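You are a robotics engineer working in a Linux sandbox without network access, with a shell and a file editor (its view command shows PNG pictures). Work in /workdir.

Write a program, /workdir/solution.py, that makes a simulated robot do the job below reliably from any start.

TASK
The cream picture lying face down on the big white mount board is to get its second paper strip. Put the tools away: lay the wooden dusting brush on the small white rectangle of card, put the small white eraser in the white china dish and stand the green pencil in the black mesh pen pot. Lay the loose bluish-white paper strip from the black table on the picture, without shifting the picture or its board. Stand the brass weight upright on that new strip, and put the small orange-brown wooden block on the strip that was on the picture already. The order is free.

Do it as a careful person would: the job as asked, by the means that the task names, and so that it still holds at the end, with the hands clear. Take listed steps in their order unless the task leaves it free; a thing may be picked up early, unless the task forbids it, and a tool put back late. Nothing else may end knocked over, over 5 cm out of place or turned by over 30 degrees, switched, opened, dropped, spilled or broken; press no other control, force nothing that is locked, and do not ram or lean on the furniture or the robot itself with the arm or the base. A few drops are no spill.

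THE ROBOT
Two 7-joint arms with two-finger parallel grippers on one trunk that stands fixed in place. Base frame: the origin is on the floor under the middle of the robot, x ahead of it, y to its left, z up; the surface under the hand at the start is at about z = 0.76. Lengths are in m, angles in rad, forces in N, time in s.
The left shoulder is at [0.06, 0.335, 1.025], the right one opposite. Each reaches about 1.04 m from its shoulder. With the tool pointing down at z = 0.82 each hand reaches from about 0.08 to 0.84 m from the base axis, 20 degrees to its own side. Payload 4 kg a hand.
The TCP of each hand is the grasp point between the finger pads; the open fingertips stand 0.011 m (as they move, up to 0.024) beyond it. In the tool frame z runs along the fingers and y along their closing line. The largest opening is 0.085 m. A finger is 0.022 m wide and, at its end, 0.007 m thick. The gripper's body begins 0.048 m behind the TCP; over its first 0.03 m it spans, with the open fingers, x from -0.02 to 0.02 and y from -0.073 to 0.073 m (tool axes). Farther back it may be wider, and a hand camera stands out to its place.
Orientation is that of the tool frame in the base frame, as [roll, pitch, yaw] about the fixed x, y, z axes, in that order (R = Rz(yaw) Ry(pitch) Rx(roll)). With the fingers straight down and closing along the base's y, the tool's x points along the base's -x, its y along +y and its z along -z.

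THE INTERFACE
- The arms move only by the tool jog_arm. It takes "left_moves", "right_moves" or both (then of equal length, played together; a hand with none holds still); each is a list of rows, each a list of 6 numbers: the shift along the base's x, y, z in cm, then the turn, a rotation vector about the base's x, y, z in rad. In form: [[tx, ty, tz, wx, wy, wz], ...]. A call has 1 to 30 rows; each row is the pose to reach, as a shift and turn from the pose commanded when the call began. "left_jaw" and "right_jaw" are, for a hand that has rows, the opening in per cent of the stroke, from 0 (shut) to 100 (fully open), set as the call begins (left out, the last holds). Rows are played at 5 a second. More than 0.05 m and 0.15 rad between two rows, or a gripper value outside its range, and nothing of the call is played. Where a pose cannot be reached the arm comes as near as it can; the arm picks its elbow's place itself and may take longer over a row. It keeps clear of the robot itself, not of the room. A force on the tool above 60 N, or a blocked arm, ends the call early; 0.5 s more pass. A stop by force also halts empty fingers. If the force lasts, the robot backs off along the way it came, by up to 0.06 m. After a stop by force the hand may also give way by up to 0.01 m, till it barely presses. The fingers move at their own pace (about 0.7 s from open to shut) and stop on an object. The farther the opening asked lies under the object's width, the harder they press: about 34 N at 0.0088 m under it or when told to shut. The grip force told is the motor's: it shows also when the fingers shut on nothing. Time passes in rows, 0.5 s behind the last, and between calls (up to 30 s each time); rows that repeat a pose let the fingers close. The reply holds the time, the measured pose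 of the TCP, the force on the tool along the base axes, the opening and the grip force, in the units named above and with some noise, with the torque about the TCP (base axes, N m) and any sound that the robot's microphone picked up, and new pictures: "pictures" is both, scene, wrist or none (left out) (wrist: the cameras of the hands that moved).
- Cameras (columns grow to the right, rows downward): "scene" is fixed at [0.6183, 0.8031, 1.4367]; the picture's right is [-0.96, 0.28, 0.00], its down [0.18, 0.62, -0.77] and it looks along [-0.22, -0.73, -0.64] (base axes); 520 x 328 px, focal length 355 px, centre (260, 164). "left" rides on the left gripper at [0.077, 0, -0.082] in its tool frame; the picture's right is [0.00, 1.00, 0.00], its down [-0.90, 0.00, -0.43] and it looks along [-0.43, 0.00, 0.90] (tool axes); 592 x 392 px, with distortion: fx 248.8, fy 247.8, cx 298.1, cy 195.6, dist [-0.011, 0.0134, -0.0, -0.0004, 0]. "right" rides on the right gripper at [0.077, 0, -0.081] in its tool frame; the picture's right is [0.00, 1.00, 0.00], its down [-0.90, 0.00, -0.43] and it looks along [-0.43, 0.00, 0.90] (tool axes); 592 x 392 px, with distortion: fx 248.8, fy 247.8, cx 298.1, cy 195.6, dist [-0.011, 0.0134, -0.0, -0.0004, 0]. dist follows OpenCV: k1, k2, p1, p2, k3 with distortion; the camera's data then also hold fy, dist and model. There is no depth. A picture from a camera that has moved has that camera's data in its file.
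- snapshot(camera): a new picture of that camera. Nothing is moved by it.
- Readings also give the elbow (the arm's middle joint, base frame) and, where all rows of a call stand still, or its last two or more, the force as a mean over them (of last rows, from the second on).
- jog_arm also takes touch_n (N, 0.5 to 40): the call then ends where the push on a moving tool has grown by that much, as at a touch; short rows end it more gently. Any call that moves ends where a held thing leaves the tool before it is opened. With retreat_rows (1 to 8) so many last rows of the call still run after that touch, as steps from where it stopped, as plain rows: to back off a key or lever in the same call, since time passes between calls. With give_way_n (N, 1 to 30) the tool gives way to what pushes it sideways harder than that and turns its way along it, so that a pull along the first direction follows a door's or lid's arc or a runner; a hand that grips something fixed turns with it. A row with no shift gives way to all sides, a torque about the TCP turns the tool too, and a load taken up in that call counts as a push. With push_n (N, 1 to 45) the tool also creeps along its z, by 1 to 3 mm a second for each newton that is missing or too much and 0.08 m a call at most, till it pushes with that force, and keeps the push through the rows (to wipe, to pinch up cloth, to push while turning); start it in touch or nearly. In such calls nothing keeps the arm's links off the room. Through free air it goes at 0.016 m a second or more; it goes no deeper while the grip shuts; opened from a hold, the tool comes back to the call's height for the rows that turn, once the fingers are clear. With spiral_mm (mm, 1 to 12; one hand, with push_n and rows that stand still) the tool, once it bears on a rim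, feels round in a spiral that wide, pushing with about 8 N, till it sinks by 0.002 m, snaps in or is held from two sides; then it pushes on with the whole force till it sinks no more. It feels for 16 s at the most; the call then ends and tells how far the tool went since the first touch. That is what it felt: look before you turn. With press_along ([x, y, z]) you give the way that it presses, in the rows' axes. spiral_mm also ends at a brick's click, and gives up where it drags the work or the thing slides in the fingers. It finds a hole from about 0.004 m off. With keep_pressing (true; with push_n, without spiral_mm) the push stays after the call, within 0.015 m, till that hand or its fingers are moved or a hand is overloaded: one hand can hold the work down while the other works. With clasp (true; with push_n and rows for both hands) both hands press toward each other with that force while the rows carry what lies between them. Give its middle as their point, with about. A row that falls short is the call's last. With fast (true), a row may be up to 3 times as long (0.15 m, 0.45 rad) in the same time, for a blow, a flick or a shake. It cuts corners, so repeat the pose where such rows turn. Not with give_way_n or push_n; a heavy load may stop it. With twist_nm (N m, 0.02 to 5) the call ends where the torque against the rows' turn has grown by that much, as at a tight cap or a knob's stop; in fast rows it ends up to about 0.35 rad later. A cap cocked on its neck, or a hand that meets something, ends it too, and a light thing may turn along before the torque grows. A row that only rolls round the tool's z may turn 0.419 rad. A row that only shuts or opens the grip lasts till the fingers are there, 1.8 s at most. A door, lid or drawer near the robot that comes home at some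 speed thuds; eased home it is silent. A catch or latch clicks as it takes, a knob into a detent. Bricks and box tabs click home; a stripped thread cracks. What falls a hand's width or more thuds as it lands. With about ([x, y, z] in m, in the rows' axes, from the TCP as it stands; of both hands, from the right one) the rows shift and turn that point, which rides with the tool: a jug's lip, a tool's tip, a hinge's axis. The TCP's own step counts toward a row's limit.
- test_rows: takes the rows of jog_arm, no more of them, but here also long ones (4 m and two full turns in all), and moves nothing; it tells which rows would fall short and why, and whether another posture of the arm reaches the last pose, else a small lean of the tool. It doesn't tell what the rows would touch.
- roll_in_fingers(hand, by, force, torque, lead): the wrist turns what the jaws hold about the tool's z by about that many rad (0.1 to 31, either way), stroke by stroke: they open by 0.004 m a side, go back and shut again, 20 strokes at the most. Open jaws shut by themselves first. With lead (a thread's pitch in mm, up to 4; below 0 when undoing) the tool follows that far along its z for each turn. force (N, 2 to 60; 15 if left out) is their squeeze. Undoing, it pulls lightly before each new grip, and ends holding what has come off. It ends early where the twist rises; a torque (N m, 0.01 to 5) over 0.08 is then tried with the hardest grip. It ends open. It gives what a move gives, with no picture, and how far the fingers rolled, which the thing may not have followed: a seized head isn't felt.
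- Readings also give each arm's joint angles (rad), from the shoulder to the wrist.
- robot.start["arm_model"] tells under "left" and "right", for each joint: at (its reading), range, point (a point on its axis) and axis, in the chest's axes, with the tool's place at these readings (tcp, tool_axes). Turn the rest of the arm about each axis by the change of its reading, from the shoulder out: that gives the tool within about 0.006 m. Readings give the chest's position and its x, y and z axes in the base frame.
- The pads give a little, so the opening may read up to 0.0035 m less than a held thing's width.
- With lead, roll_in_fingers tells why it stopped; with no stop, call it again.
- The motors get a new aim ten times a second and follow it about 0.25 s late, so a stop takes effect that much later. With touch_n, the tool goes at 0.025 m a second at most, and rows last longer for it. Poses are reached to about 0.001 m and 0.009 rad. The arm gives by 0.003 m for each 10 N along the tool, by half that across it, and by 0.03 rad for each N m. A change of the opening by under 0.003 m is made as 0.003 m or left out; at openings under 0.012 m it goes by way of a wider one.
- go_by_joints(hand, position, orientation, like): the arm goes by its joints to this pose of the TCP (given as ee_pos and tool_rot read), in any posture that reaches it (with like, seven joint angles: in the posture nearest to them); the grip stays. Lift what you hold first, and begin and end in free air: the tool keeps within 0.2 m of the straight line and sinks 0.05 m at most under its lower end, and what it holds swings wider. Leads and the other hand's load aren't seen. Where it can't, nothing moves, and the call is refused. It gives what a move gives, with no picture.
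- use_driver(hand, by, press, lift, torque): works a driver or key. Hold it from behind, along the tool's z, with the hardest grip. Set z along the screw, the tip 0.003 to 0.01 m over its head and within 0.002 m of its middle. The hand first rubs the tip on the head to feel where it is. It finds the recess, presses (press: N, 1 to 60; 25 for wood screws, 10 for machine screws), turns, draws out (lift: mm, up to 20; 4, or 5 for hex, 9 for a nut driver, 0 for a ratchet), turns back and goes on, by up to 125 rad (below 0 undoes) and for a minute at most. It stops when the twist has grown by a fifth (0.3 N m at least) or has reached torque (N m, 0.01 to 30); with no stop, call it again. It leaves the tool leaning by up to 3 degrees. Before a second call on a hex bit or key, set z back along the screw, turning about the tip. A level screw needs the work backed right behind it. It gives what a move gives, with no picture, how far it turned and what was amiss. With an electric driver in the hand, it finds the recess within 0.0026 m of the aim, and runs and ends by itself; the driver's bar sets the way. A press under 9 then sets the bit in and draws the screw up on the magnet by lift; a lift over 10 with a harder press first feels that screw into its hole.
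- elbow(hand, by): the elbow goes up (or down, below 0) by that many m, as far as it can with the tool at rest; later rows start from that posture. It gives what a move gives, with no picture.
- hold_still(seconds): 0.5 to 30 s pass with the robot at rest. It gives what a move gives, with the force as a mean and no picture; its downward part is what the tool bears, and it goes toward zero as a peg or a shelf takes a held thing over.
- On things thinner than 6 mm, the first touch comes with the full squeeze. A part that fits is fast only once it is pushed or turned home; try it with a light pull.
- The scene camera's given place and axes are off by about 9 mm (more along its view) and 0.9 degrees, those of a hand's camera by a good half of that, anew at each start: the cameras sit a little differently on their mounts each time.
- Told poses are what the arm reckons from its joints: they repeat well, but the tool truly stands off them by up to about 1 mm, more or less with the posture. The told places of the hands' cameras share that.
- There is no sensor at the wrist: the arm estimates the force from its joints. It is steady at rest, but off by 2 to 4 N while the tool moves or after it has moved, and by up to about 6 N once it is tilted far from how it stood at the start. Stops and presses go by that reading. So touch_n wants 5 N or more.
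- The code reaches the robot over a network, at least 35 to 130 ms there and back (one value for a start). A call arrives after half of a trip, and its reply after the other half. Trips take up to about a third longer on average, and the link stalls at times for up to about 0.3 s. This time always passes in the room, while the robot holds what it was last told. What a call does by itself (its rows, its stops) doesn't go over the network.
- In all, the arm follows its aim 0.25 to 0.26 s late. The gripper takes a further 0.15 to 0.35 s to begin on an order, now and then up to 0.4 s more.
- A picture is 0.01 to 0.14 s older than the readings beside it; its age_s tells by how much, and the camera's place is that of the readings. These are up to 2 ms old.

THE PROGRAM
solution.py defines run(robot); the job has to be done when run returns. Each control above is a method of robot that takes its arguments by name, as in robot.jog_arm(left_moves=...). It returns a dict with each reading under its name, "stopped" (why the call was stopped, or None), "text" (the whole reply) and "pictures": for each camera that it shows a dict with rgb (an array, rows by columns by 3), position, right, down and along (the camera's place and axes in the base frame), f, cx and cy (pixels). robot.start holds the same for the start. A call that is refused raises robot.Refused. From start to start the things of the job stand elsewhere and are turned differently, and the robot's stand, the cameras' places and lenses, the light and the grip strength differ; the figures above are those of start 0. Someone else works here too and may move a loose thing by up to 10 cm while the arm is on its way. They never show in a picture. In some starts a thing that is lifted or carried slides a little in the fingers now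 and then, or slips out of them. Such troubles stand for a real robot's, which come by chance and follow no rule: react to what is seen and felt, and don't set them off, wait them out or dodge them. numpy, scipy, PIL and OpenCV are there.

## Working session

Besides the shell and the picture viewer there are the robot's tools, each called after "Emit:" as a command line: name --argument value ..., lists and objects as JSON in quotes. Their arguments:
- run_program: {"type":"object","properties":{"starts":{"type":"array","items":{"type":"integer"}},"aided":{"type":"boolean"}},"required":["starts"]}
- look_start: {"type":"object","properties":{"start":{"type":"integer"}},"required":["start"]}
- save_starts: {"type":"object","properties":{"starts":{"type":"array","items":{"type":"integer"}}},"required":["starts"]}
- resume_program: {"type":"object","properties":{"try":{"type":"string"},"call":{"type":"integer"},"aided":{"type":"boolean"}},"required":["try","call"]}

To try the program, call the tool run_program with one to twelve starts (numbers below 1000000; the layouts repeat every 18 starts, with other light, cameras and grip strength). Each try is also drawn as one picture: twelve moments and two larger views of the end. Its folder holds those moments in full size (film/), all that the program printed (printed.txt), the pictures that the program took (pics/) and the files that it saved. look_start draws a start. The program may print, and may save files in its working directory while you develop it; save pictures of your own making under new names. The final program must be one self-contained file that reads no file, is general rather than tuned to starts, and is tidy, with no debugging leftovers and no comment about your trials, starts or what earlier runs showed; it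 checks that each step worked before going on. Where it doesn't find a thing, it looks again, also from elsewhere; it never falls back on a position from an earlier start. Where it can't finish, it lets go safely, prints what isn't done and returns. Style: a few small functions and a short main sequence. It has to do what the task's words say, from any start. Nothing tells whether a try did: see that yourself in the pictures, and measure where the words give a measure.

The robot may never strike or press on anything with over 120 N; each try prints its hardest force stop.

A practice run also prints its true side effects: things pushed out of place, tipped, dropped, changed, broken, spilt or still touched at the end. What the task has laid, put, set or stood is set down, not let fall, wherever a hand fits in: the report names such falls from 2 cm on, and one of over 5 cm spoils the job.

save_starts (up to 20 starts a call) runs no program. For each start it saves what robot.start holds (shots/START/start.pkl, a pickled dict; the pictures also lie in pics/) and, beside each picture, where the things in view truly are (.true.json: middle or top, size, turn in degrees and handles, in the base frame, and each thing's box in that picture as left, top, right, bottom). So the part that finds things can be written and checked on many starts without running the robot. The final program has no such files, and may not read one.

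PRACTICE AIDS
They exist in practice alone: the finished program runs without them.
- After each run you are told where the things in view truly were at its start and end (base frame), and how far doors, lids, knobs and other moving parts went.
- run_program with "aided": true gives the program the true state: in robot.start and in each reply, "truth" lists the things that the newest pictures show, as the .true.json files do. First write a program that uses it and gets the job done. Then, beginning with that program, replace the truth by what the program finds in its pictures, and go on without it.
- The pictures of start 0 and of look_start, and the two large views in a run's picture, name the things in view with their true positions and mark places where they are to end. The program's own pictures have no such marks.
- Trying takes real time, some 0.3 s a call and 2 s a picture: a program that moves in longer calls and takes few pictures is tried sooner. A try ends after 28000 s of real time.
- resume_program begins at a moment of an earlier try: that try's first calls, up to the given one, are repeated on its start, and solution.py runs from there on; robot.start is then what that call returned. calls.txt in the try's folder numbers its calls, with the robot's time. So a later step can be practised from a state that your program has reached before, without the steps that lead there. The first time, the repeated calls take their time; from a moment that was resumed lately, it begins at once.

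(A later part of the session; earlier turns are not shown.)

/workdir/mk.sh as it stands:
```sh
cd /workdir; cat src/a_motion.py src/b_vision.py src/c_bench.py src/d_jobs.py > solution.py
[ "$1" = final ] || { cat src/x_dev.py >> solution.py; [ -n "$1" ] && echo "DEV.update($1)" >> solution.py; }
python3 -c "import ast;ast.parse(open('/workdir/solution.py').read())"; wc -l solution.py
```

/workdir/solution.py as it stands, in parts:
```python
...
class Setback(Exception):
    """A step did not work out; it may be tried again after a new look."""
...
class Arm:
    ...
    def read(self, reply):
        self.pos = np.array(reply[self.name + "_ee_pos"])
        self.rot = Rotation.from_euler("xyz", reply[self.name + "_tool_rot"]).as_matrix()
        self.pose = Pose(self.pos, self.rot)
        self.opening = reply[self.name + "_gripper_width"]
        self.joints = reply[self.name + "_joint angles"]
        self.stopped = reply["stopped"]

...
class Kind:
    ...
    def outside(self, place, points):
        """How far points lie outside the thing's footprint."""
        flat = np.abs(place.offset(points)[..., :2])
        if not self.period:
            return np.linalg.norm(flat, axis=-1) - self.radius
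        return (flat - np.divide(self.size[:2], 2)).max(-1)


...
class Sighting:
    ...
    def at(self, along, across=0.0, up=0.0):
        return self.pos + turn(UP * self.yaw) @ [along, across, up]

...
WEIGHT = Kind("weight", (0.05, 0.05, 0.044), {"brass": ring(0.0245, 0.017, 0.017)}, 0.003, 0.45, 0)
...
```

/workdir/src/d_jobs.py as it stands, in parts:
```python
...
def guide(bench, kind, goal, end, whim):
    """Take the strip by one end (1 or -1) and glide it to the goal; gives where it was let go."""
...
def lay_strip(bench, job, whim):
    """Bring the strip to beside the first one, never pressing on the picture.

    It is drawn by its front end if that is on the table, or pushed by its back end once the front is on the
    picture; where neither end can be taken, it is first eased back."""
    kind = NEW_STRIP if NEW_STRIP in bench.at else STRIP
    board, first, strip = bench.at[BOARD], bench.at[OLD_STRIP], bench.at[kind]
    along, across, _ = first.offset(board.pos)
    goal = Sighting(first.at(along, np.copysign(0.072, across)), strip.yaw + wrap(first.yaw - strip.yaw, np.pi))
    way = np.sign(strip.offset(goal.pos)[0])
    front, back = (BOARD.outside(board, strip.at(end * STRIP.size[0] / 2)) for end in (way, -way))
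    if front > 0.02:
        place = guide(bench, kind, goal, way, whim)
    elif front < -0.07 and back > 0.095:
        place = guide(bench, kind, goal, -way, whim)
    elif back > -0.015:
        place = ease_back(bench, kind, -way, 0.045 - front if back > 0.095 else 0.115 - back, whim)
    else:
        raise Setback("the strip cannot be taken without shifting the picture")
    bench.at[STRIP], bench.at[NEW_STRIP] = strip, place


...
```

Emit:
run_program --starts '[16,4,9,11,14,70]' --aided true

```text
start 16: the program ran to its end; ended at 245 s after 123 calls; force stops 0; side effects: none; picture: runs/043_start16/film.png
truly, at the start (base frame, m): flat dusting brush middle [0.408, 0.27, 0.765], turned 0.0 degrees; mount board offcut middle [0.892, 0.322, 0.761], turned 52.0 degrees; eraser middle [0.432, 0.107, 0.767], turned -3.0 degrees; white china dish middle [0.478, -0.421, 0.781], turned 134.0 degrees; green pencil middle [0.806, 0.2, 0.764], turned -166.0 degrees; pen pot middle [0.841, 0.081, 0.809], turned 53.0 degrees; paper strip middle [0.43, -0.18, 0.76], its own corners [[0.402, -0.032, 0.76], [0.412, -0.329, 0.76], [0.458, -0.328, 0.761], [0.448, -0.031, 0.761]], 100% lying open; watercolour picture middle [0.475, 0.22, 0.761], its own corners [[0.387, 0.359, 0.762], [0.398, 0.076, 0.763], [0.562, 0.082, 0.762], [0.551, 0.365, 0.762]], 100% lying open; brass paper weight middle [0.737, 0.113, 0.782], turned -69.0 degrees; pine offcut middle [0.674, 0.311, 0.767], turned -130.0 degrees; picture's paper strip middle [0.532, 0.23, 0.762], its own corners [[0.503, 0.378, 0.763], [0.515, 0.081, 0.763], [0.562, 0.083, 0.762], [0.549, 0.38, 0.762]], 100% lying open; white mount board middle [0.476, 0.218, 0.761], turned -88.0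 degrees; third length of tape middle [0.514, 0.542, 0.775], its own corners [[0.5, 0.551, 0.761], [0.53, 0.54, 0.761], [0.531, 0.541, 0.79], [0.5, 0.55, 0.79]], 18% lying open; second length of tape middle [0.542, 0.554, 0.775], its own corners [[0.531, 0.54, 0.761], [0.545, 0.573, 0.761], [0.546, 0.569, 0.79], [0.532, 0.541, 0.79]], 19% lying open; opened tape roll middle [0.521, 0.564, 0.775], turned -90.0 degrees; fourth length of tape middle [0.499, 0.568, 0.775], its own corners [[0.506, 0.584, 0.761], [0.499, 0.552, 0.761], [0.5, 0.551, 0.79], [0.507, 0.584, 0.79]], 19% lying open
truly, at the end (base frame, m): flat dusting brush middle [0.891, 0.323, 0.766], turned -38.0 degrees; mount board offcut middle [0.892, 0.322, 0.761], turned 52.0 degrees; eraser middle [0.483, -0.422, 0.771], turned -15.0 degrees; white china dish middle [0.478, -0.421, 0.781], turned 134.0 degrees; green pencil middle [0.806, 0.2, 0.764], turned -166.0 degrees; pen pot middle [0.841, 0.081, 0.809], turned 53.0 degrees; paper strip middle [0.459, 0.194, 0.761], its own corners [[0.43, 0.342, 0.762], [0.443, 0.045, 0.763], [0.489, 0.047, 0.763], [0.476, 0.344, 0.762]], 100% lying open; watercolour picture middle [0.475, 0.22, 0.761], its own corners [[0.389, 0.359, 0.762], [0.398, 0.076, 0.762], [0.562, 0.081, 0.762], [0.553, 0.364, 0.762]], 100% lying open; brass paper weight middle [0.461, 0.195, 0.783], turned 159.0 degrees; pine offcut middle [0.531, 0.231, 0.768], turned 92.0 degrees; picture's paper strip middle [0.533, 0.229, 0.762], its own corners [[0.504, 0.377, 0.763], [0.515, 0.08, 0.763], [0.561, 0.082, 0.762], [0.551, 0.378, 0.762]], 100% lying open; fourth length of tape middle [0.499, 0.568, 0.775], its own corners [[0.506, 0.584, 0.761], [0.499, 0.552, 0.761], [0.5,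 0.551, 0.79], [0.507, 0.584, 0.79]], 19% lying open; third length of tape middle [0.514, 0.542, 0.775], its own corners [[0.5, 0.551, 0.761], [0.53, 0.54, 0.761], [0.531, 0.541, 0.79], [0.5, 0.55, 0.79]], 18% lying open; opened tape roll middle [0.521, 0.564, 0.775], turned -90.0 degrees; second length of tape middle [0.542, 0.554, 0.775], its own corners [[0.531, 0.54, 0.761], [0.545, 0.573, 0.761], [0.546, 0.569, 0.79], [0.532, 0.541, 0.79]], 19% lying open; bone folder middle [0.425, -0.7, 0.763], turned 78.0 degrees
truly, parts that move: near turn button turns from 0 (shut) to 90 (open) degrees: 0 at the start, 0 to 0 on the way, 0 at the end; left turn button turns from 0 (shut) to 90 (open) degrees: 0 at the start, 0 to 0 on the way, 0 at the end
245 All done.
245 END picture 2 board 0 old 2 strip top 3

start 4: the program ran to its end; ended at 260 s after 121 calls; force stops 0; side effects: none; picture: runs/043_start4/film.png
truly, at the start (base frame, m): flat dusting brush middle [0.308, 0.27, 0.765], turned 0.0 degrees; mount board offcut middle [0.775, 0.299, 0.761], turned 149.0 degrees; eraser middle [0.328, 0.205, 0.767], turned 57.0 degrees; white china dish middle [0.4, -0.419, 0.781], turned 97.0 degrees; green pencil middle [0.572, 0.24, 0.764], turned 108.0 degrees; pen pot middle [0.711, 0.067, 0.809], turned -81.0 degrees; paper strip middle [0.33, -0.18, 0.76], its own corners [[0.302, -0.032, 0.76], [0.312, -0.329, 0.76], [0.358, -0.328, 0.761], [0.348, -0.031, 0.761]], 100% lying open; watercolour picture middle [0.375, 0.221, 0.761], its own corners [[0.287, 0.359, 0.762], [0.298, 0.076, 0.762], [0.462, 0.082, 0.762], [0.451, 0.365, 0.762]], 100% lying open; brass paper weight middle [0.432, -0.129, 0.782], turned 2.0 degrees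; pine offcut middle [0.594, -0.012, 0.767], turned -87.0 degrees; picture's paper strip middle [0.432, 0.231, 0.762], its own corners [[0.403, 0.378, 0.763], [0.415, 0.081, 0.763], [0.461, 0.083, 0.762], [0.449, 0.38, 0.762]], 100% lying open; white mount board middle [0.376, 0.218, 0.761], turned -88.0 degrees; left turn button middle [0.653, -0.081, 0.792], turned to 0.0 degrees (shut 0.0, open 90.0); near turn button middle [0.541, -0.283, 0.792], turned to 0.0 degrees (shut 0.0, open 90.0); filler sheet middle [0.665, -0.271, 0.785], its own corners [[0.57, -0.116, 0.785], [0.57, -0.426, 0.785], [0.76, -0.426, 0.785], [0.76, -0.116, 0.785]], 100% lying open; white window mat middle [0.665, -0.271, 0.784], turned -90.0 degrees
truly, at the end (base frame, m): flat dusting brush middle [0.775, 0.298, 0.766], turned -121.0 degrees; mount board offcut middle [0.775, 0.299, 0.761], turned 149.0 degrees; eraser middle [0.406, -0.418, 0.771], turned -15.0 degrees; white china dish middle [0.4, -0.419, 0.781], turned 97.0 degrees; green pencil middle [0.572, 0.24, 0.764], turned 108.0 degrees; pen pot middle [0.711, 0.067, 0.809], turned -81.0 degrees; paper strip middle [0.361, 0.213, 0.761], its own corners [[0.333, 0.361, 0.762], [0.343, 0.064, 0.763], [0.389, 0.066, 0.763], [0.379, 0.362, 0.763]], 100% lying open; watercolour picture middle [0.375, 0.221, 0.761], its own corners [[0.287, 0.359, 0.762], [0.298, 0.076, 0.762], [0.462, 0.082, 0.762], [0.451, 0.365, 0.762]], 100% lying open; brass paper weight middle [0.432, -0.129, 0.782], turned 2.0 degrees; pine offcut middle [0.594, -0.012, 0.767], turned -87.0 degrees; picture's paper strip middle [0.432, 0.231, 0.762], its own corners [[0.403, 0.378, 0.763], [0.415, 0.081, 0.763], [0.461, 0.083, 0.762], [0.449, 0.38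, 0.762]], 100% lying open; fourth length of tape middle [0.399, 0.568, 0.775], its own corners [[0.406, 0.584, 0.761], [0.399, 0.552, 0.761], [0.4, 0.551, 0.79], [0.407, 0.584, 0.79]], 19% lying open; opened tape roll middle [0.421, 0.564, 0.775], turned -90.0 degrees; third length of tape middle [0.414, 0.542, 0.775], its own corners [[0.399, 0.551, 0.761], [0.43, 0.54, 0.761], [0.431, 0.541, 0.79], [0.4, 0.55, 0.79]], 18% lying open; second length of tape middle [0.442, 0.554, 0.775], its own corners [[0.431, 0.54, 0.761], [0.445, 0.573, 0.761], [0.445, 0.569, 0.79], [0.432, 0.541, 0.79]], 19% lying open; bone folder middle [0.325, -0.7, 0.763], turned 78.0 degrees
truly, parts that move: left turn button turns from 0 (shut) to 90 (open) degrees: 0 at the start, 0 to 0 on the way, 0 at the end; near turn button turns from 0 (shut) to 90 (open) degrees: 0 at the start, 0 to 0 on the way, 0 at the end; right turn button turns from 0 (shut) to 90 (open) degrees: 0 at the start, 0 to 0 on the way, 0 at the end
171 Still to do: lay the second strip on the picture.
206 Still to do: lay the second strip on the picture.
260 All done.
260 END picture 0 board 0 old 0 strip top 3

start 9: the program ran to its end; ended at 276 s after 143 calls; force stops 0; side effects: none; picture: runs/043_start9/film.png
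truly, at the start (base frame, m): flat dusting brush middle [0.308, 0.27, 0.765], turned 0.0 degrees; mount board offcut middle [0.764, 0.229, 0.761], turned 61.0 degrees; eraser middle [0.348, 0.174, 0.767], turned 56.0 degrees; white china dish middle [0.363, -0.47, 0.781], turned 96.0 degrees; green pencil middle [0.634, 0.39, 0.764], turned -5.0 degrees; pen pot middle [0.723, 0.018, 0.809], turned 134.0 degrees; paper strip middle [0.33, -0.18, 0.76], its own corners [[0.302, -0.032, 0.76], [0.312, -0.329, 0.76], [0.358, -0.328, 0.761], [0.348, -0.031, 0.761]], 100% lying open; watercolour picture middle [0.375, 0.22, 0.761], its own corners [[0.287, 0.359, 0.762], [0.298, 0.076, 0.762], [0.462, 0.082, 0.762], [0.451, 0.365, 0.762]], 100% lying open; brass paper weight middle [0.609, 0.096, 0.782], turned 39.0 degrees; pine offcut middle [0.4, -0.02, 0.767], turned -94.0 degrees; picture's paper strip middle [0.432, 0.23, 0.762], its own corners [[0.403, 0.378, 0.763], [0.415, 0.081, 0.763], [0.462, 0.083, 0.762], [0.449, 0.38, 0.762]], 100% lying open; white mount board middle [0.376, 0.218, 0.761], turned -88.0 degrees; near turn button middle [0.54, -0.283, 0.792], turned to 0.0 degrees (shut 0.0, open 90.0); left turn button middle [0.653, -0.081, 0.792], turned to 0.0 degrees (shut 0.0, open 90.0); filler sheet middle [0.665, -0.271, 0.785], its own corners [[0.57, -0.116, 0.785], [0.57, -0.426, 0.785], [0.76, -0.426, 0.785], [0.76, -0.116, 0.785]], 100% lying open; white window mat middle [0.665, -0.271, 0.784], turned -90.0 degrees
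truly, at the end (base frame, m): flat dusting brush middle [0.771, 0.24, 0.766], turned -38.0 degrees; mount board offcut middle [0.764, 0.229, 0.761], turned 61.0 degrees; eraser middle [0.369, -0.474, 0.771], turned -30.0 degrees; white china dish middle [0.363, -0.47, 0.781], turned 96.0 degrees; green pencil middle [0.634, 0.39, 0.764], turned -5.0 degrees; pen pot middle [0.723, 0.018, 0.809], turned 134.0 degrees; paper strip middle [0.361, 0.213, 0.761], its own corners [[0.331, 0.36, 0.762], [0.345, 0.063, 0.762], [0.391, 0.066, 0.763], [0.377, 0.362, 0.762]], 100% lying open; watercolour picture middle [0.375, 0.22, 0.761], its own corners [[0.287, 0.358, 0.762], [0.299, 0.075, 0.762], [0.462, 0.082, 0.762], [0.451, 0.365, 0.762]], 100% lying open; brass paper weight middle [0.609, 0.096, 0.782], turned 39.0 degrees; pine offcut middle [0.4, -0.02, 0.767], turned -93.0 degrees; picture's paper strip middle [0.432, 0.23, 0.762], its own corners [[0.402, 0.377, 0.763], [0.415, 0.081, 0.763], [0.462, 0.083, 0.762], [0.448, 0.379, 0.762]], 100% lying open; fourth length of tape middle [0.399, 0.568, 0.775], its own corners [[0.406, 0.584, 0.761], [0.399, 0.552, 0.761], [0.4, 0.551, 0.79], [0.407, 0.584, 0.79]], 19% lying open; opened tape roll middle [0.421, 0.564, 0.775], turned -90.0 degrees; third length of tape middle [0.414, 0.542, 0.775], its own corners [[0.4, 0.551, 0.761], [0.43, 0.54, 0.761], [0.431, 0.541, 0.79], [0.4, 0.55, 0.79]], 18% lying open; second length of tape middle [0.442, 0.554, 0.775], its own corners [[0.431, 0.54, 0.761], [0.445, 0.573, 0.761], [0.446, 0.569, 0.79], [0.432, 0.541, 0.79]], 19% lying open; bone folder middle [0.325, -0.7, 0.763], turned 78.0 degrees
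truly, parts that move: near turn button turns from 0 (shut) to 90 (open) degrees: 0 at the start, 0 to 0 on the way, 0 at the end; left turn button turns from 0 (shut) to 90 (open) degrees: 0 at the start, 0 to 0 on the way, 0 at the end; right turn button turns from 0 (shut) to 90 (open) degrees: 0 at the start, 0 to 0 on the way, 0 at the end
79 Setback: the brush did not get to the card.
158 Still to do: lay the second strip on the picture.
192 Still to do: lay the second strip on the picture.
226 Still to do: lay the second strip on the picture.
276 All done.
276 END picture 1 board 0 old 1 strip top 3

start 11: the program ran to its end; ended at 240 s after 121 calls; force stops 0; side effects: none; picture: runs/043_start11/film.png
truly, at the start (base frame, m): flat dusting brush middle [0.408, 0.22, 0.765], turned 0.0 degrees; mount board offcut middle [0.874, 0.273, 0.761], turned -30.0 degrees; eraser middle [0.462, 0.141, 0.767], turned -106.0 degrees; white china dish middle [0.54, -0.24, 0.781], turned 104.0 degrees; green pencil middle [0.688, 0.231, 0.764], turned 1.0 degrees; pen pot middle [0.813, 0.035, 0.809], turned 114.0 degrees; paper strip middle [0.43, -0.23, 0.76], its own corners [[0.402, -0.082, 0.76], [0.412, -0.379, 0.76], [0.458, -0.378, 0.761], [0.448, -0.081, 0.761]], 100% lying open; watercolour picture middle [0.475, 0.17, 0.761], its own corners [[0.387, 0.309, 0.762], [0.398, 0.026, 0.762], [0.562, 0.032, 0.762], [0.551, 0.315, 0.762]], 100% lying open; brass paper weight middle [0.684, 0.127, 0.782], turned 33.0 degrees; pine offcut middle [0.665, -0.003, 0.767], turned -140.0 degrees; picture's paper strip middle [0.532, 0.18, 0.762], its own corners [[0.503, 0.328, 0.763], [0.515, 0.031, 0.763], [0.561, 0.033, 0.762],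 [0.549, 0.33, 0.762]], 100% lying open; white mount board middle [0.476, 0.168, 0.761], turned -88.0 degrees; third length of tape middle [0.514, 0.492, 0.775], its own corners [[0.5, 0.501, 0.761], [0.53, 0.49, 0.761], [0.531, 0.491, 0.79], [0.5, 0.5, 0.79]], 18% lying open; fourth length of tape middle [0.499, 0.518, 0.775], its own corners [[0.506, 0.534, 0.761], [0.499, 0.502, 0.761], [0.5, 0.501, 0.79], [0.507, 0.534, 0.79]], 19% lying open; second length of tape middle [0.542, 0.504, 0.775], its own corners [[0.531, 0.49, 0.761], [0.545, 0.523, 0.761], [0.546, 0.519, 0.79], [0.532, 0.491, 0.79]], 19% lying open; opened tape roll middle [0.521, 0.514, 0.775], turned -90.0 degrees
truly, at the end (base frame, m): flat dusting brush middle [0.873, 0.275, 0.766], turned 60.0 degrees; mount board offcut middle [0.874, 0.273, 0.761], turned -30.0 degrees; eraser middle [0.537, -0.241, 0.771], turned -165.0 degrees; white china dish middle [0.54, -0.24, 0.781], turned 104.0 degrees; green pencil middle [0.688, 0.231, 0.764], turned 1.0 degrees; pen pot middle [0.813, 0.035, 0.809], turned 114.0 degrees; paper strip middle [0.462, 0.171, 0.761], its own corners [[0.431, 0.318, 0.762], [0.446, 0.021, 0.763], [0.493, 0.024, 0.763], [0.477, 0.32, 0.763]], 100% lying open; watercolour picture middle [0.475, 0.17, 0.761], its own corners [[0.387, 0.309, 0.762], [0.398, 0.026, 0.762], [0.562, 0.032, 0.762], [0.551, 0.315, 0.762]], 100% lying open; brass paper weight middle [0.684, 0.127, 0.782], turned 33.0 degrees; pine offcut middle [0.665, -0.003, 0.767], turned -140.0 degrees; picture's paper strip middle [0.532, 0.18, 0.762], its own corners [[0.503, 0.328, 0.763], [0.515, 0.031, 0.763], [0.561, 0.033, 0.762], [0.549, 0.33, 0.762]], 100% lying open; fourth length of tape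 middle [0.499, 0.518, 0.775], its own corners [[0.506, 0.534, 0.761], [0.499, 0.502, 0.761], [0.5, 0.501, 0.79], [0.507, 0.534, 0.79]], 19% lying open; opened tape roll middle [0.521, 0.514, 0.775], turned -90.0 degrees; third length of tape middle [0.514, 0.492, 0.775], its own corners [[0.5, 0.501, 0.761], [0.53, 0.49, 0.761], [0.531, 0.491, 0.79], [0.5, 0.5, 0.79]], 18% lying open; second length of tape middle [0.542, 0.504, 0.775], its own corners [[0.531, 0.49, 0.761], [0.545, 0.523, 0.761], [0.546, 0.519, 0.79], [0.532, 0.491, 0.79]], 19% lying open; bone folder middle [0.425, -0.75, 0.763], turned 78.0 degrees
truly, parts that move: near turn button turns from 0 (shut) to 90 (open) degrees: 0 at the start, 0 to 0 on the way, 0 at the end; left turn button turns from 0 (shut) to 90 (open) degrees: 0 at the start, 0 to 0 on the way, 0 at the end
160 Still to do: lay the second strip on the picture.
180 Still to do: lay the second strip on the picture.
240 All done.
240 END picture 0 board 0 old 0 strip top 3

start 14: the program ran to its end; ended at 221 s after 108 calls; force stops 0; side effects: none; picture: runs/043_start14/film.png
truly, at the start (base frame, m): flat dusting brush middle [0.358, 0.42, 0.765], turned 0.0 degrees; mount board offcut middle [0.828, 0.417, 0.761], turned -155.0 degrees; eraser middle [0.386, 0.277, 0.767], turned -68.0 degrees; white china dish middle [0.481, -0.173, 0.781], turned -91.0 degrees; green pencil middle [0.598, 0.495, 0.764], turned -112.0 degrees; pen pot middle [0.827, 0.241, 0.809], turned -170.0 degrees; paper strip middle [0.38, -0.03, 0.76], its own corners [[0.352, 0.118, 0.76], [0.362, -0.179, 0.76], [0.408, -0.178, 0.761], [0.398, 0.119, 0.761]], 100% lying open; watercolour picture middle [0.425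, 0.371, 0.761], its own corners [[0.337, 0.509, 0.762], [0.348, 0.226, 0.762], [0.512, 0.232, 0.762], [0.501, 0.515, 0.762]], 100% lying open; brass paper weight middle [0.521, 0.111, 0.782], turned 84.0 degrees; pine offcut middle [0.667, 0.333, 0.767], turned 103.0 degrees; picture's paper strip middle [0.482, 0.381, 0.762], its own corners [[0.453, 0.528, 0.763], [0.465, 0.231, 0.763], [0.511, 0.233, 0.762], [0.499, 0.53, 0.762]], 100% lying open; white mount board middle [0.426, 0.368, 0.761], turned -88.0 degrees; near turn button middle [0.591, -0.133, 0.792], turned to 0.0 degrees (shut 0.0, open 90.0); third length of tape middle [0.464, 0.692, 0.775], its own corners [[0.449, 0.701, 0.761], [0.48, 0.69, 0.761], [0.481, 0.691, 0.79], [0.45, 0.7, 0.79]], 18% lying open; second length of tape middle [0.492, 0.704, 0.775], its own corners [[0.481, 0.69, 0.761], [0.495, 0.723, 0.761], [0.495, 0.719, 0.79], [0.482, 0.691, 0.79]], 19% lying open; left turn button middle [0.703, 0.069, 0.792], turned to 0.0 degrees (shut 0.0, open 90.0)
truly, at the end (base frame, m): flat dusting brush middle [0.83, 0.415, 0.766], turned -65.0 degrees; mount board offcut middle [0.828, 0.417, 0.761], turned -155.0 degrees; eraser middle [0.485, -0.176, 0.771], turned -45.0 degrees; white china dish middle [0.481, -0.173, 0.781], turned -91.0 degrees; green pencil middle [0.598, 0.495, 0.764], turned -112.0 degrees; pen pot middle [0.827, 0.241, 0.809], turned -170.0 degrees; paper strip middle [0.41, 0.363, 0.762], its own corners [[0.38, 0.51, 0.762], [0.394, 0.214, 0.762], [0.44, 0.216, 0.762], [0.427, 0.512, 0.762]], 100% lying open; watercolour picture middle [0.425, 0.371, 0.761], its own corners [[0.337, 0.509, 0.762], [0.348, 0.226, 0.762], [0.512, 0.232, 0.762], [0.501, 0.515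, 0.762]], 100% lying open; brass paper weight middle [0.521, 0.111, 0.782], turned 84.0 degrees; pine offcut middle [0.667, 0.333, 0.767], turned 103.0 degrees; picture's paper strip middle [0.482, 0.381, 0.762], its own corners [[0.453, 0.528, 0.763], [0.465, 0.231, 0.763], [0.511, 0.233, 0.762], [0.499, 0.53, 0.762]], 100% lying open; bone folder middle [0.375, -0.55, 0.763], turned 78.0 degrees; third length of tape middle [0.464, 0.692, 0.775], its own corners [[0.449, 0.701, 0.761], [0.48, 0.69, 0.761], [0.481, 0.691, 0.79], [0.45, 0.7, 0.79]], 18% lying open; opened tape roll middle [0.471, 0.714, 0.775], turned -90.0 degrees; second length of tape middle [0.492, 0.704, 0.775], its own corners [[0.481, 0.69, 0.761], [0.495, 0.723, 0.761], [0.495, 0.719, 0.79], [0.482, 0.691, 0.79]], 19% lying open; white mount board middle [0.426, 0.368, 0.761], turned -88.0 degrees
truly, parts that move: near turn button turns from 0 (shut) to 90 (open) degrees: 0 at the start, 0 to 0 on the way, 0 at the end; left turn button turns from 0 (shut) to 90 (open) degrees: 0 at the start, 0 to 0 on the way, 0 at the end; right turn button turns from 0 (shut) to 90 (open) degrees: 0 at the start, 0 to 0 on the way, 0 at the end
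163 Still to do: lay the second strip on the picture.
221 All done.
221 END picture 0 board 0 old 0 strip top 4

start 70: the program ran to its end; ended at 292 s after 146 calls; force stops 0; side effects: none; picture: runs/043_start70/film.png
truly, at the start (base frame, m): flat dusting brush middle [0.408, 0.27, 0.765], turned 0.0 degrees; mount board offcut middle [0.892, 0.322, 0.761], turned 52.0 degrees; eraser middle [0.432, 0.107, 0.767], turned -3.0 degrees; white china dish middle [0.478, -0.421, 0.781], turned 134.0 degrees; green pencil middle [0.806, 0.2, 0.764], turned -166.0 degrees; pen pot middle [0.841, 0.081, 0.809], turned 53.0 degrees; paper strip middle [0.43, -0.18, 0.76], its own corners [[0.402, -0.032, 0.76], [0.412, -0.329, 0.76], [0.458, -0.328, 0.761], [0.448, -0.031, 0.761]], 100% lying open; watercolour picture middle [0.475, 0.22, 0.761], its own corners [[0.387, 0.359, 0.762], [0.398, 0.076, 0.763], [0.562, 0.082, 0.762], [0.551, 0.365, 0.762]], 100% lying open; brass paper weight middle [0.737, 0.113, 0.782], turned -69.0 degrees; pine offcut middle [0.674, 0.311, 0.767], turned -130.0 degrees; picture's paper strip middle [0.532, 0.23, 0.762], its own corners [[0.503, 0.378, 0.763], [0.515, 0.081, 0.763], [0.562, 0.083, 0.762], [0.549, 0.38, 0.762]], 100% lying open; white mount board middle [0.476, 0.218, 0.761], turned -88.0 degrees; near turn button middle [0.64, -0.283, 0.792], turned to 0.0 degrees (shut 0.0, open 90.0); left turn button middle [0.753, -0.081, 0.792], turned to 0.0 degrees (shut 0.0, open 90.0)
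truly, at the end (base frame, m): flat dusting brush middle [0.892, 0.322, 0.766], turned -37.0 degrees; mount board offcut middle [0.892, 0.322, 0.761], turned 52.0 degrees; eraser middle [0.482, -0.421, 0.771], turned -15.0 degrees; white china dish middle [0.478, -0.421, 0.781], turned 134.0 degrees; green pencil middle [0.848, 0.066, 0.836], turned -72.0 degrees; pen pot middle [0.841, 0.081, 0.809], turned 53.0 degrees; paper strip middle [0.461, 0.223, 0.761], its own corners [[0.43, 0.37, 0.762], [0.446, 0.073, 0.763], [0.492, 0.076, 0.763], [0.477, 0.372, 0.763]], 100% lying open; watercolour picture middle [0.475, 0.22, 0.761], its own corners [[0.387, 0.359, 0.762], [0.398, 0.076, 0.762], [0.562, 0.082, 0.762], [0.551, 0.365, 0.762]], 100% lying open; brass paper weight middle [0.461, 0.225, 0.783], turned 158.0 degrees; pine offcut middle [0.531, 0.234, 0.768], turned 93.0 degrees; picture's paper strip middle [0.532, 0.23, 0.762], its own corners [[0.502, 0.378, 0.763], [0.515, 0.081, 0.763], [0.562, 0.083, 0.762], [0.549, 0.38, 0.762]], 100% lying open; opened tape roll middle [0.521, 0.564, 0.775], turned -90.0 degrees; bone folder middle [0.425, -0.7, 0.763], turned 78.0 degrees; second length of tape middle [0.542, 0.554, 0.775], its own corners [[0.531, 0.54, 0.761], [0.545, 0.573, 0.761], [0.546, 0.569, 0.79], [0.532, 0.541, 0.79]], 19% lying open; aluminium ruler middle [0.672, 0.483, 0.764], turned -88.0 degrees; brown backing board middle [0.7, -0.705, 0.761], turned 1.0 degrees
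truly, parts that move: near turn button turns from 0 (shut) to 90 (open) degrees: 0 at the start, 0 to 0 on the way, 0 at the end; left turn button turns from 0 (shut) to 90 (open) degrees: 0 at the start, 0 to 0 on the way, 0 at the end; far turn button turns from 0 (shut) to 90 (open) degrees: 0 at the start, 0 to 0 on the way, 0 at the end
292 All done.
292 END picture 1 board 0 old 1 strip top 3
```

```bash
cd /workdir && for s in 16 4 9 11 14 70; do echo == $s; grep -B3 "PICTURE\|BOARD" runs/043_start$s/log.txt | cut -c1-190 | head -30; done; echo; grep -A45 "INJECT" runs/043_start4/log.txt | cut -c1-170 | head -70
```

```text
== 16
  96.6 #39 jog_arm r 1 {'right_jaw': 43.5} [0.4275, 0.1059, 0.8392] w0.0371 F [2, -2, 0] q [0.9, 0.8, 0.0, 1.3, -0.0, 1.0, -0.9] 
  99.2 #40 jog_arm r 10 {'touch_n': 8} [0.4283, 0.1062, 0.7891] w0.0371 F [2, -1, 1] q [0.9, 0.9, 0.0, 1.4, -0.0, 0.9, -0.9] 
 100.6 #41 jog_arm r 1 {'right_jaw': 0.0} [0.4284, 0.1063, 0.7894] w0.0164 F [2, -1, 1] q [0.9, 0.9, 0.0, 1.4, -0.0, 0.9, -0.9] 
 100.6 #41    PICTURE [[1, 0], [0, 0], [0, 0], [1, 0]]
 107.4 #42 jog_arm r 30 {} [0.4768, -0.423, 0.8399] w0.0164 F [0, 0, 0] q [-0.2, 0.5, 0.0, 1.9, -0.0, 0.7, -0.0] 
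 107.4 #42    truth eraser [0.432, 0.107, 0.767] -> [0.481, -0.423, 0.817] yaw -3.0 -15.0 tilt 1 None
 107.4 #42    PICTURE [[2, -1], [0, 0], [0, -1], [2, -1]]
--
 216.0 #104 jog_arm l 9 {'touch_n': 5} [0.4636, 0.1962, 0.7908] w0.0497 F [-1, 1, -2] q [-0.1, 0.8, -0.5, 1.8, 0.4, 0.8, -0.7] 
 216.0 #104    truth brass paper weight [0.46, 0.196, 0.797] -> [0.461, 0.195, 0.788] yaw 159.0 160.0 tilt 1 None
 217.4 #105 jog_arm l 1 {'left_jaw': 75.3} [0.4637, 0.1961, 0.7913] w0.0644 F [0, 0, 1] q [-0.1, 0.8, -0.5, 1.8, 0.4, 0.8, -0.7] 
 217.4 #105    PICTURE [[2, 0], [0, 0], [0, -1], [2, -1]]
== 4
== 9
 170.7 #84 jog_arm l 2 {'push_n': 8} [0.3537, -0.0489, 0.7709] w0.0855 F [-2, 3, 9] q [0.9, 0.8, 0.0, 1.7, 0.0, 0.7, -1.0] 
 173.1 #85 jog_arm l 6 {'push_n': 8, 'left_jaw': 74.1} [0.3547, -0.0501, 0.7784] w0.0633 F [-1, 1, 8] q [0.9, 0.8, 0.0, 1.7, 0.0, 0.7, -1.0] 
 173.1 #85    truth paper strip [0.348, 0.061, 0.761] -> [0.351, 0.051, 0.765] yaw None None tilt None 0.784
 173.1 #85    PICTURE [[0, -1], [1, -1], [0, 0], [0, 0]]
--
 208.7 #106 jog_arm r 2 {'push_n': 5} [0.3624, 0.03, 0.7861] w0.0000 F [-1, 2, 4] q [0.9, 0.7, -0.0, 1.8, 0.0, 0.7, -0.8] 
 212.6 #107 jog_arm r 17 {'push_n': 5} [0.3659, -0.0678, 0.7851] w0.0000 F [-1, 3, 4] q [0.7, 0.6, -0.0, 2.0, 0.0, 0.5, -0.7] 
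 212.6 #107    truth paper strip [0.356, 0.168, 0.761] -> [0.361, 0.07, 0.761] yaw None None tilt None 0.763
 212.6 #107    PICTURE [[0, -1], [0, -1], [0, 0], [0, 0]]
 214.2 #108 jog_arm r 5 {} [0.3656, -0.0692, 0.8231] w0.0000 F [-1, 3, 0] q [0.7, 0.5, -0.0, 2.0, 0.0, 0.6, -0.7] 
 214.2 #108    truth paper strip [0.361, 0.07, 0.761] -> [0.36, 0.068, 0.761] yaw None None tilt None 0.763
 214.2 #108    PICTURE [[0, -1], [1, -1], [0, 0], [0, 0]]
--
 231.9 #118 jog_arm l 1 {'left_jaw': 100.0} [0.3638, -0.0393, 0.8232] w0.0851 F [-1, 1, 0] q [0.9, 0.7, 0.0, 1.7, 0.0, 0.8, -0.9] 
 234.3 #119 jog_arm l 9 {'touch_n': 8} [0.3637, -0.0388, 0.7813] w0.0851 F [0, 0, 2] q [0.9, 0.7, -0.0, 1.7, 0.0, 0.7, -0.9] 
 236.6 #120 jog_arm l 9 {'touch_n': 5} [0.3641, -0.0394, 0.7711] w0.0851 F [0, 1, 1] q [0.9, 0.8, 0.0, 1.7, 0.0, 0.7, -0.9] stopped in row 9 (left hand): the force on the tool changed by as 
 236.6 #120    PICTURE [[0, -1], [0, -1], [0, 0], [0, 0]]
 237.6 #121 jog_arm l 2 {'push_n': 8} [0.3641, -0.0395, 0.7709] w0.0855 F [-2, 2, 7] q [0.9, 0.8, 0.0, 1.7, 0.0, 0.7, -0.9] 
 239.8 #122 jog_arm l 6 {'push_n': 8, 'left_jaw': 74.1} [0.3647, -0.0401, 0.7784] w0.0633 F [0, 2, 9] q [0.9, 0.7, 0.0, 1.7, 0.0, 0.7, -0.9] 
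 239.8 #122    truth paper strip [0.36, 0.068, 0.761] -> [0.36, 0.059, 0.765] yaw None None tilt None 0.785
 239.8 #122    PICTURE [[0, -1], [1, -1], [0, 0], [0, 0]]
 240.9 #123 jog_arm l 3 {'push_n': 7} [0.3646, -0.0417, 0.7789] w0.0629 F [-1, 0, 8] q [0.9, 0.8, 0.0, 1.7, 0.0, 0.7, -0.9] 
 240.9 #123    PICTURE [[0, -1], [1, -1], [1, 0], [0, 0]]
 242.9 #124 jog_arm l 5 {'push_n': 7, 'left_jaw': 67.1} [0.3646, -0.0444, 0.7807] w0.0540 F [0, -3, 8] q [0.9, 0.8, 0.0, 1.7, 0.0, 0.7, -0.9] 
 242.9 #124    truth paper strip [0.36, 0.059, 0.765] -> [0.361, 0.054, 0.765] yaw None None tilt None 0.789
 242.9 #124    PICTURE [[0, -1], [1, -1], [0, 0], [0, 0]]
--
 250.6 #128    truth paper strip [0.36, 0.056, 0.769] -> [0.361, 0.202, 0.773] yaw None None tilt None 0.811
 252.0 #129 jog_arm l 4 {} [0.3663, 0.1095, 0.79] w0.0500 F [-1, 1, 1] q [0.6, 0.6, -0.0, 2.1, 0.0, 0.5, -0.7] 
 252.0 #129    truth paper strip [0.361, 0.202, 0.773] -> [0.361, 0.204, 0.768] yaw None None tilt None 0.798
== 11
== 14
== 70

 163.4 #69 INJECT drop strip 0.85
 164.8 #70 jog_arm l 1 {'left_jaw': 100.0} [0.3518, 0.2673, 0.8013] w0.0852 F [0, 0, -3] q [0.1, 0.5, -0.1, 2.3, 0.1, 0.4, -0.3] 
 164.8 #70    truth paper strip [0.356, 0.174, 0.772] -> [0.356, 0.162, 0.761] yaw None None tilt None 0.763
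 165.8 #71 jog_arm l 1 {'left_jaw': 100.0} [0.3518, 0.2673, 0.8012] w0.0852 F [0, 0, -3] q [0.1, 0.5, -0.1, 2.3, 0.1, 0.4, -0.3] 
 167.5 #72 jog_arm l 5 {} [0.352, 0.2664, 0.8417] w0.0852 F [-2, 1, -2] q [0.1, 0.3, -0.1, 2.3, 0.1, 0.5, -0.3] 
 168.7 #73 jog_arm l 3 {} [0.3544, 0.2668, 0.9424] w0.0852 F [-2, 1, -4] q [0.1, 0.1, -0.1, 2.1, 0.0, 0.9, -0.3] 
 170.8 #74 go_by_joints l 0 {} [0.3549, 0.1589, 0.9689] w0.0852 F [-2, 2, -2] q [0.5, 0.2, 0.0, 1.9, 0.0, 1.0, 0.0] 
 170.8 #75   locate loose strip None [0.3314, -0.1812] yaw 92 err -24.6 -343.2
 170.8 #75   locate second strip moved 0.0050 score 0.73 [0.3568, 0.1621] yaw 93 err 0.8 0.1
 170.8 #75   locate board moved 0.0009 score 0.62 [0.3764, 0.2191] yaw 93 err 0.4 1.1
 170.8 #75 PRINT Still to do: lay the second strip on the picture.
 174.9 #76 go_by_joints l 0 {} [0.3998, 0.5857, 1.025] w0.0852 F [0, 0, -2] q [-0.6, 0.3, 0.0, 1.6, -0.0, 1.3, 0.1] 
 179.5 #77 go_by_joints r 0 {} [0.3638, 0.0245, 0.9416] w0.0852 F [0, 0, 1] q [0.8, 0.5, -0.0, 1.6, 0.0, 1.1, -0.8] 
 181.4 #79 jog_arm r 5 {'right_jaw': 58.8} [0.3639, 0.0233, 0.8463] w0.0504 F [-1, 1, 1] q [0.8, 0.6, -0.0, 1.7, 0.0, 0.8, -0.8] 
 183.1 #81 jog_arm r 1 {'right_jaw': 0.0} [0.3639, 0.0234, 0.8357] w0.0000 F [0, 1, 1] q [0.8, 0.6, -0.0, 1.7, 0.0, 0.8, -0.8] 
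 185.5 #82 jog_arm r 9 {'touch_n': 8} [0.3639, 0.0242, 0.7937] w0.0000 F [-1, 1, 2] q [0.8, 0.7, -0.0, 1.8, 0.0, 0.7, -0.8] 
 187.6 #83 jog_arm r 9 {'touch_n': 5} [0.3637, 0.024, 0.7847] w0.0000 F [0, 0, 2] q [0.8, 0.7, -0.0, 1.8, 0.0, 0.6, -0.8] stopped in row 7 (right hand): the force on the 
 188.6 #84 jog_arm r 2 {'push_n': 5} [0.3638, 0.024, 0.7846] w0.0000 F [0, 0, 6] q [0.8, 0.7, -0.0, 1.8, 0.0, 0.6, -0.8] 
 192.5 #85 jog_arm r 16 {'push_n': 5} [0.3694, -0.0666, 0.7848] w0.0000 F [0, 6, 7] q [0.7, 0.6, -0.0, 2.0, 0.0, 0.5, -0.7] 
 192.5 #85    truth paper strip [0.356, 0.162, 0.761] -> [0.362, 0.072, 0.761] yaw None None tilt None 0.763
 194.1 #86 jog_arm r 5 {} [0.3681, -0.069, 0.8219] w0.0000 F [1, 0, -1] q [0.7, 0.5, -0.0, 2.0, 0.0, 0.6, -0.7] 
 194.1 #86    truth paper strip [0.362, 0.072, 0.761] -> [0.362, 0.069, 0.761] yaw None None tilt None 0.763
 195.7 #87 jog_arm r 4 {} [0.3681, -0.0694, 0.9432] w0.0000 F [0, 1, 1] q [0.7, 0.3, -0.0, 1.8, 0.0, 1.0, -0.7] 
 199.8 #88 go_by_joints r 0 {} [0.4012, -0.5853, 1.0247] w0.0000 F [-1, 2, -1] q [-0.6, 0.3, 0.0, 1.6, -0.0, 1.3, 0.0] 
 201.5 #89 jog_arm r 1 {'right_jaw': 100.0} [0.4013, -0.5852, 1.0246] w0.0852 F [-1, 2, -1] q [-0.6, 0.3, 0.0, 1.6, -0.0, 1.3, 0.0] 
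 205.7 #90 go_by_joints l 0 {} [0.3602, 0.07, 0.9686] w0.0852 F [0, 2, -2] q [0.7, 0.3, -0.0, 1.8, 0.0, 1.1, -0.0] 
 205.7 #91   locate loose strip None [0.3568, 0.1621] yaw 93 err -5.2 93.1
 205.7 #91   locate second strip moved 0.0012 score 0.75 [0.3624, 0.0699] yaw 93 err 0.4 0.9
 205.7 #91   locate board moved 0.0007 score 0.64 [0.3767, 0.2191] yaw 93 err 0.7 1.1
 205.7 #91 PRINT Still to do: lay the second strip on the picture.
 209.6 #92 go_by_joints l 0 {} [0.3675, -0.0379, 0.9425] w0.0852 F [0, 0, -1] q [0.9, 0.5, 0.0, 1.5, -0.0, 1.1, -0.9] 
 211.6 #94 jog_arm l 6 {'left_jaw': 100.0} [0.3686, -0.0384, 0.8323] w0.0852 F [-2, 0, -1] q [0.9, 0.7, 0.0, 1.7, -0.0, 0.8, -0.9] 
 212.8 #96 jog_arm l 1 {'left_jaw': 100.0} [0.3678, -0.0375, 0.8236] w0.0852 F [-3, 1, -1] q [0.9, 0.7, 0.0, 1.7, -0.0, 0.8, -0.9] 
 215.3 #97 jog_arm l 9 {'touch_n': 8} [0.3679, -0.0379, 0.7801] w0.0852 F [-2, 1, -2] q [0.9, 0.7, 0.0, 1.7, -0.0, 0.7, -0.9] 
 217.6 #98 jog_arm l 8 {'touch_n': 5} [0.3679, -0.0376, 0.771] w0.0852 F [-1, 2, -1] q [0.9, 0.8, 0.0, 1.7, -0.0, 0.7, -0.9] stopped in row 8 (left hand): the force on th
 218.6 #99 jog_arm l 2 {'push_n': 8} [0.3682, -0.0381, 0.7709] w0.0855 F [-3, 4, 10] q [0.9, 0.8, 0.0, 1.7, -0.0, 0.7, -0.9] 
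 221.8 #100 jog_arm l 6 {'push_n': 8, 'left_jaw': 74.1} [0.3691, -0.0394, 0.7777] w0.0636 F [0, 1, 9] q [0.9, 0.8, 0.0, 1.7, -0.0, 0.7, -0.9] 
 221.8 #100    truth paper strip [0.362, 0.069, 0.761] -> [0.364, 0.057, 0.765] yaw None None tilt None 0.785
 223.0 #101 jog_arm l 3 {'push_n': 7} [0.3693, -0.0409, 0.7781] w0.0636 F [0, -1, 5] q [0.9, 0.8, 0.0, 1.7, -0.0, 0.7, -0.9] 
 225.1 #102 jog_arm l 5 {'push_n': 7, 'left_jaw': 67.1} [0.3693, -0.0419, 0.7798] w0.0564 F [-3, -2, 9] q [0.9, 0.8, 0.0, 1.7, -0.0, 0.7, -0.9] 
 225.1 #102    truth paper strip [0.364, 0.057, 0.765] -> [0.365, 0.055, 0.765] yaw None None tilt None 0.787
 226.3 #103 jog_arm l 3 {'push_n': 7} [0.3694, -0.043, 0.7815] w0.0564 F [-1, -3, 8] q [0.9, 0.8, 0.1, 1.6, 0.0, 0.8, -1.0] 
 228.3 #104 jog_arm l 5 {'push_n': 7, 'left_jaw': 61.0} [0.3695, -0.0447, 0.7824] w0.0501 F [-1, -7, 6] q [0.9, 0.8, 0.1, 1.6, 0.0, 0.8, -1.0] 
 228.3 #104    truth paper strip [0.365, 0.055, 0.765] -> [0.365, 0.05, 0.766] yaw None None tilt None 0.79
 229.8 #105 jog_arm l 4 {} [0.3681, -0.038, 0.7903] w0.0483 F [-2, 0, -4] q [0.9, 0.7, 0.0, 1.7, -0.0, 0.8, -0.9] 
 229.8 #105    truth paper strip [0.365, 0.05, 0.766] -> [0.363, 0.055, 0.769] yaw None None tilt None 0.799
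```

```bash
cd /workdir && python3 - <<'E'
p='src/d_jobs.py'; s=open(p).read()
s=s.replace('''    if front > 0.02:
        place = guide(''','''    if WEIGHT in bench.at and kind.outside(strip, bench.at[WEIGHT].pos) < 0:
        raise Setback("the weight stands on the strip")
    if front > 0.02:
        place = guide(''')
open(p,'w').write(s)
E
bash mk.sh final && cp -r src old/src_v8 && cp solution.py old/solution_v8.py && md5sum solution.py && awk 'length>120' solution.py && python3 -m pyflakes solution.py 2>&1 | head; grep -n "end_is_free\|draw(" solution.py
```

```text
1076 solution.py
d3a42d4217376f5f34b96b808ab38268  solution.py
python3.13: No module named pyflakes
```

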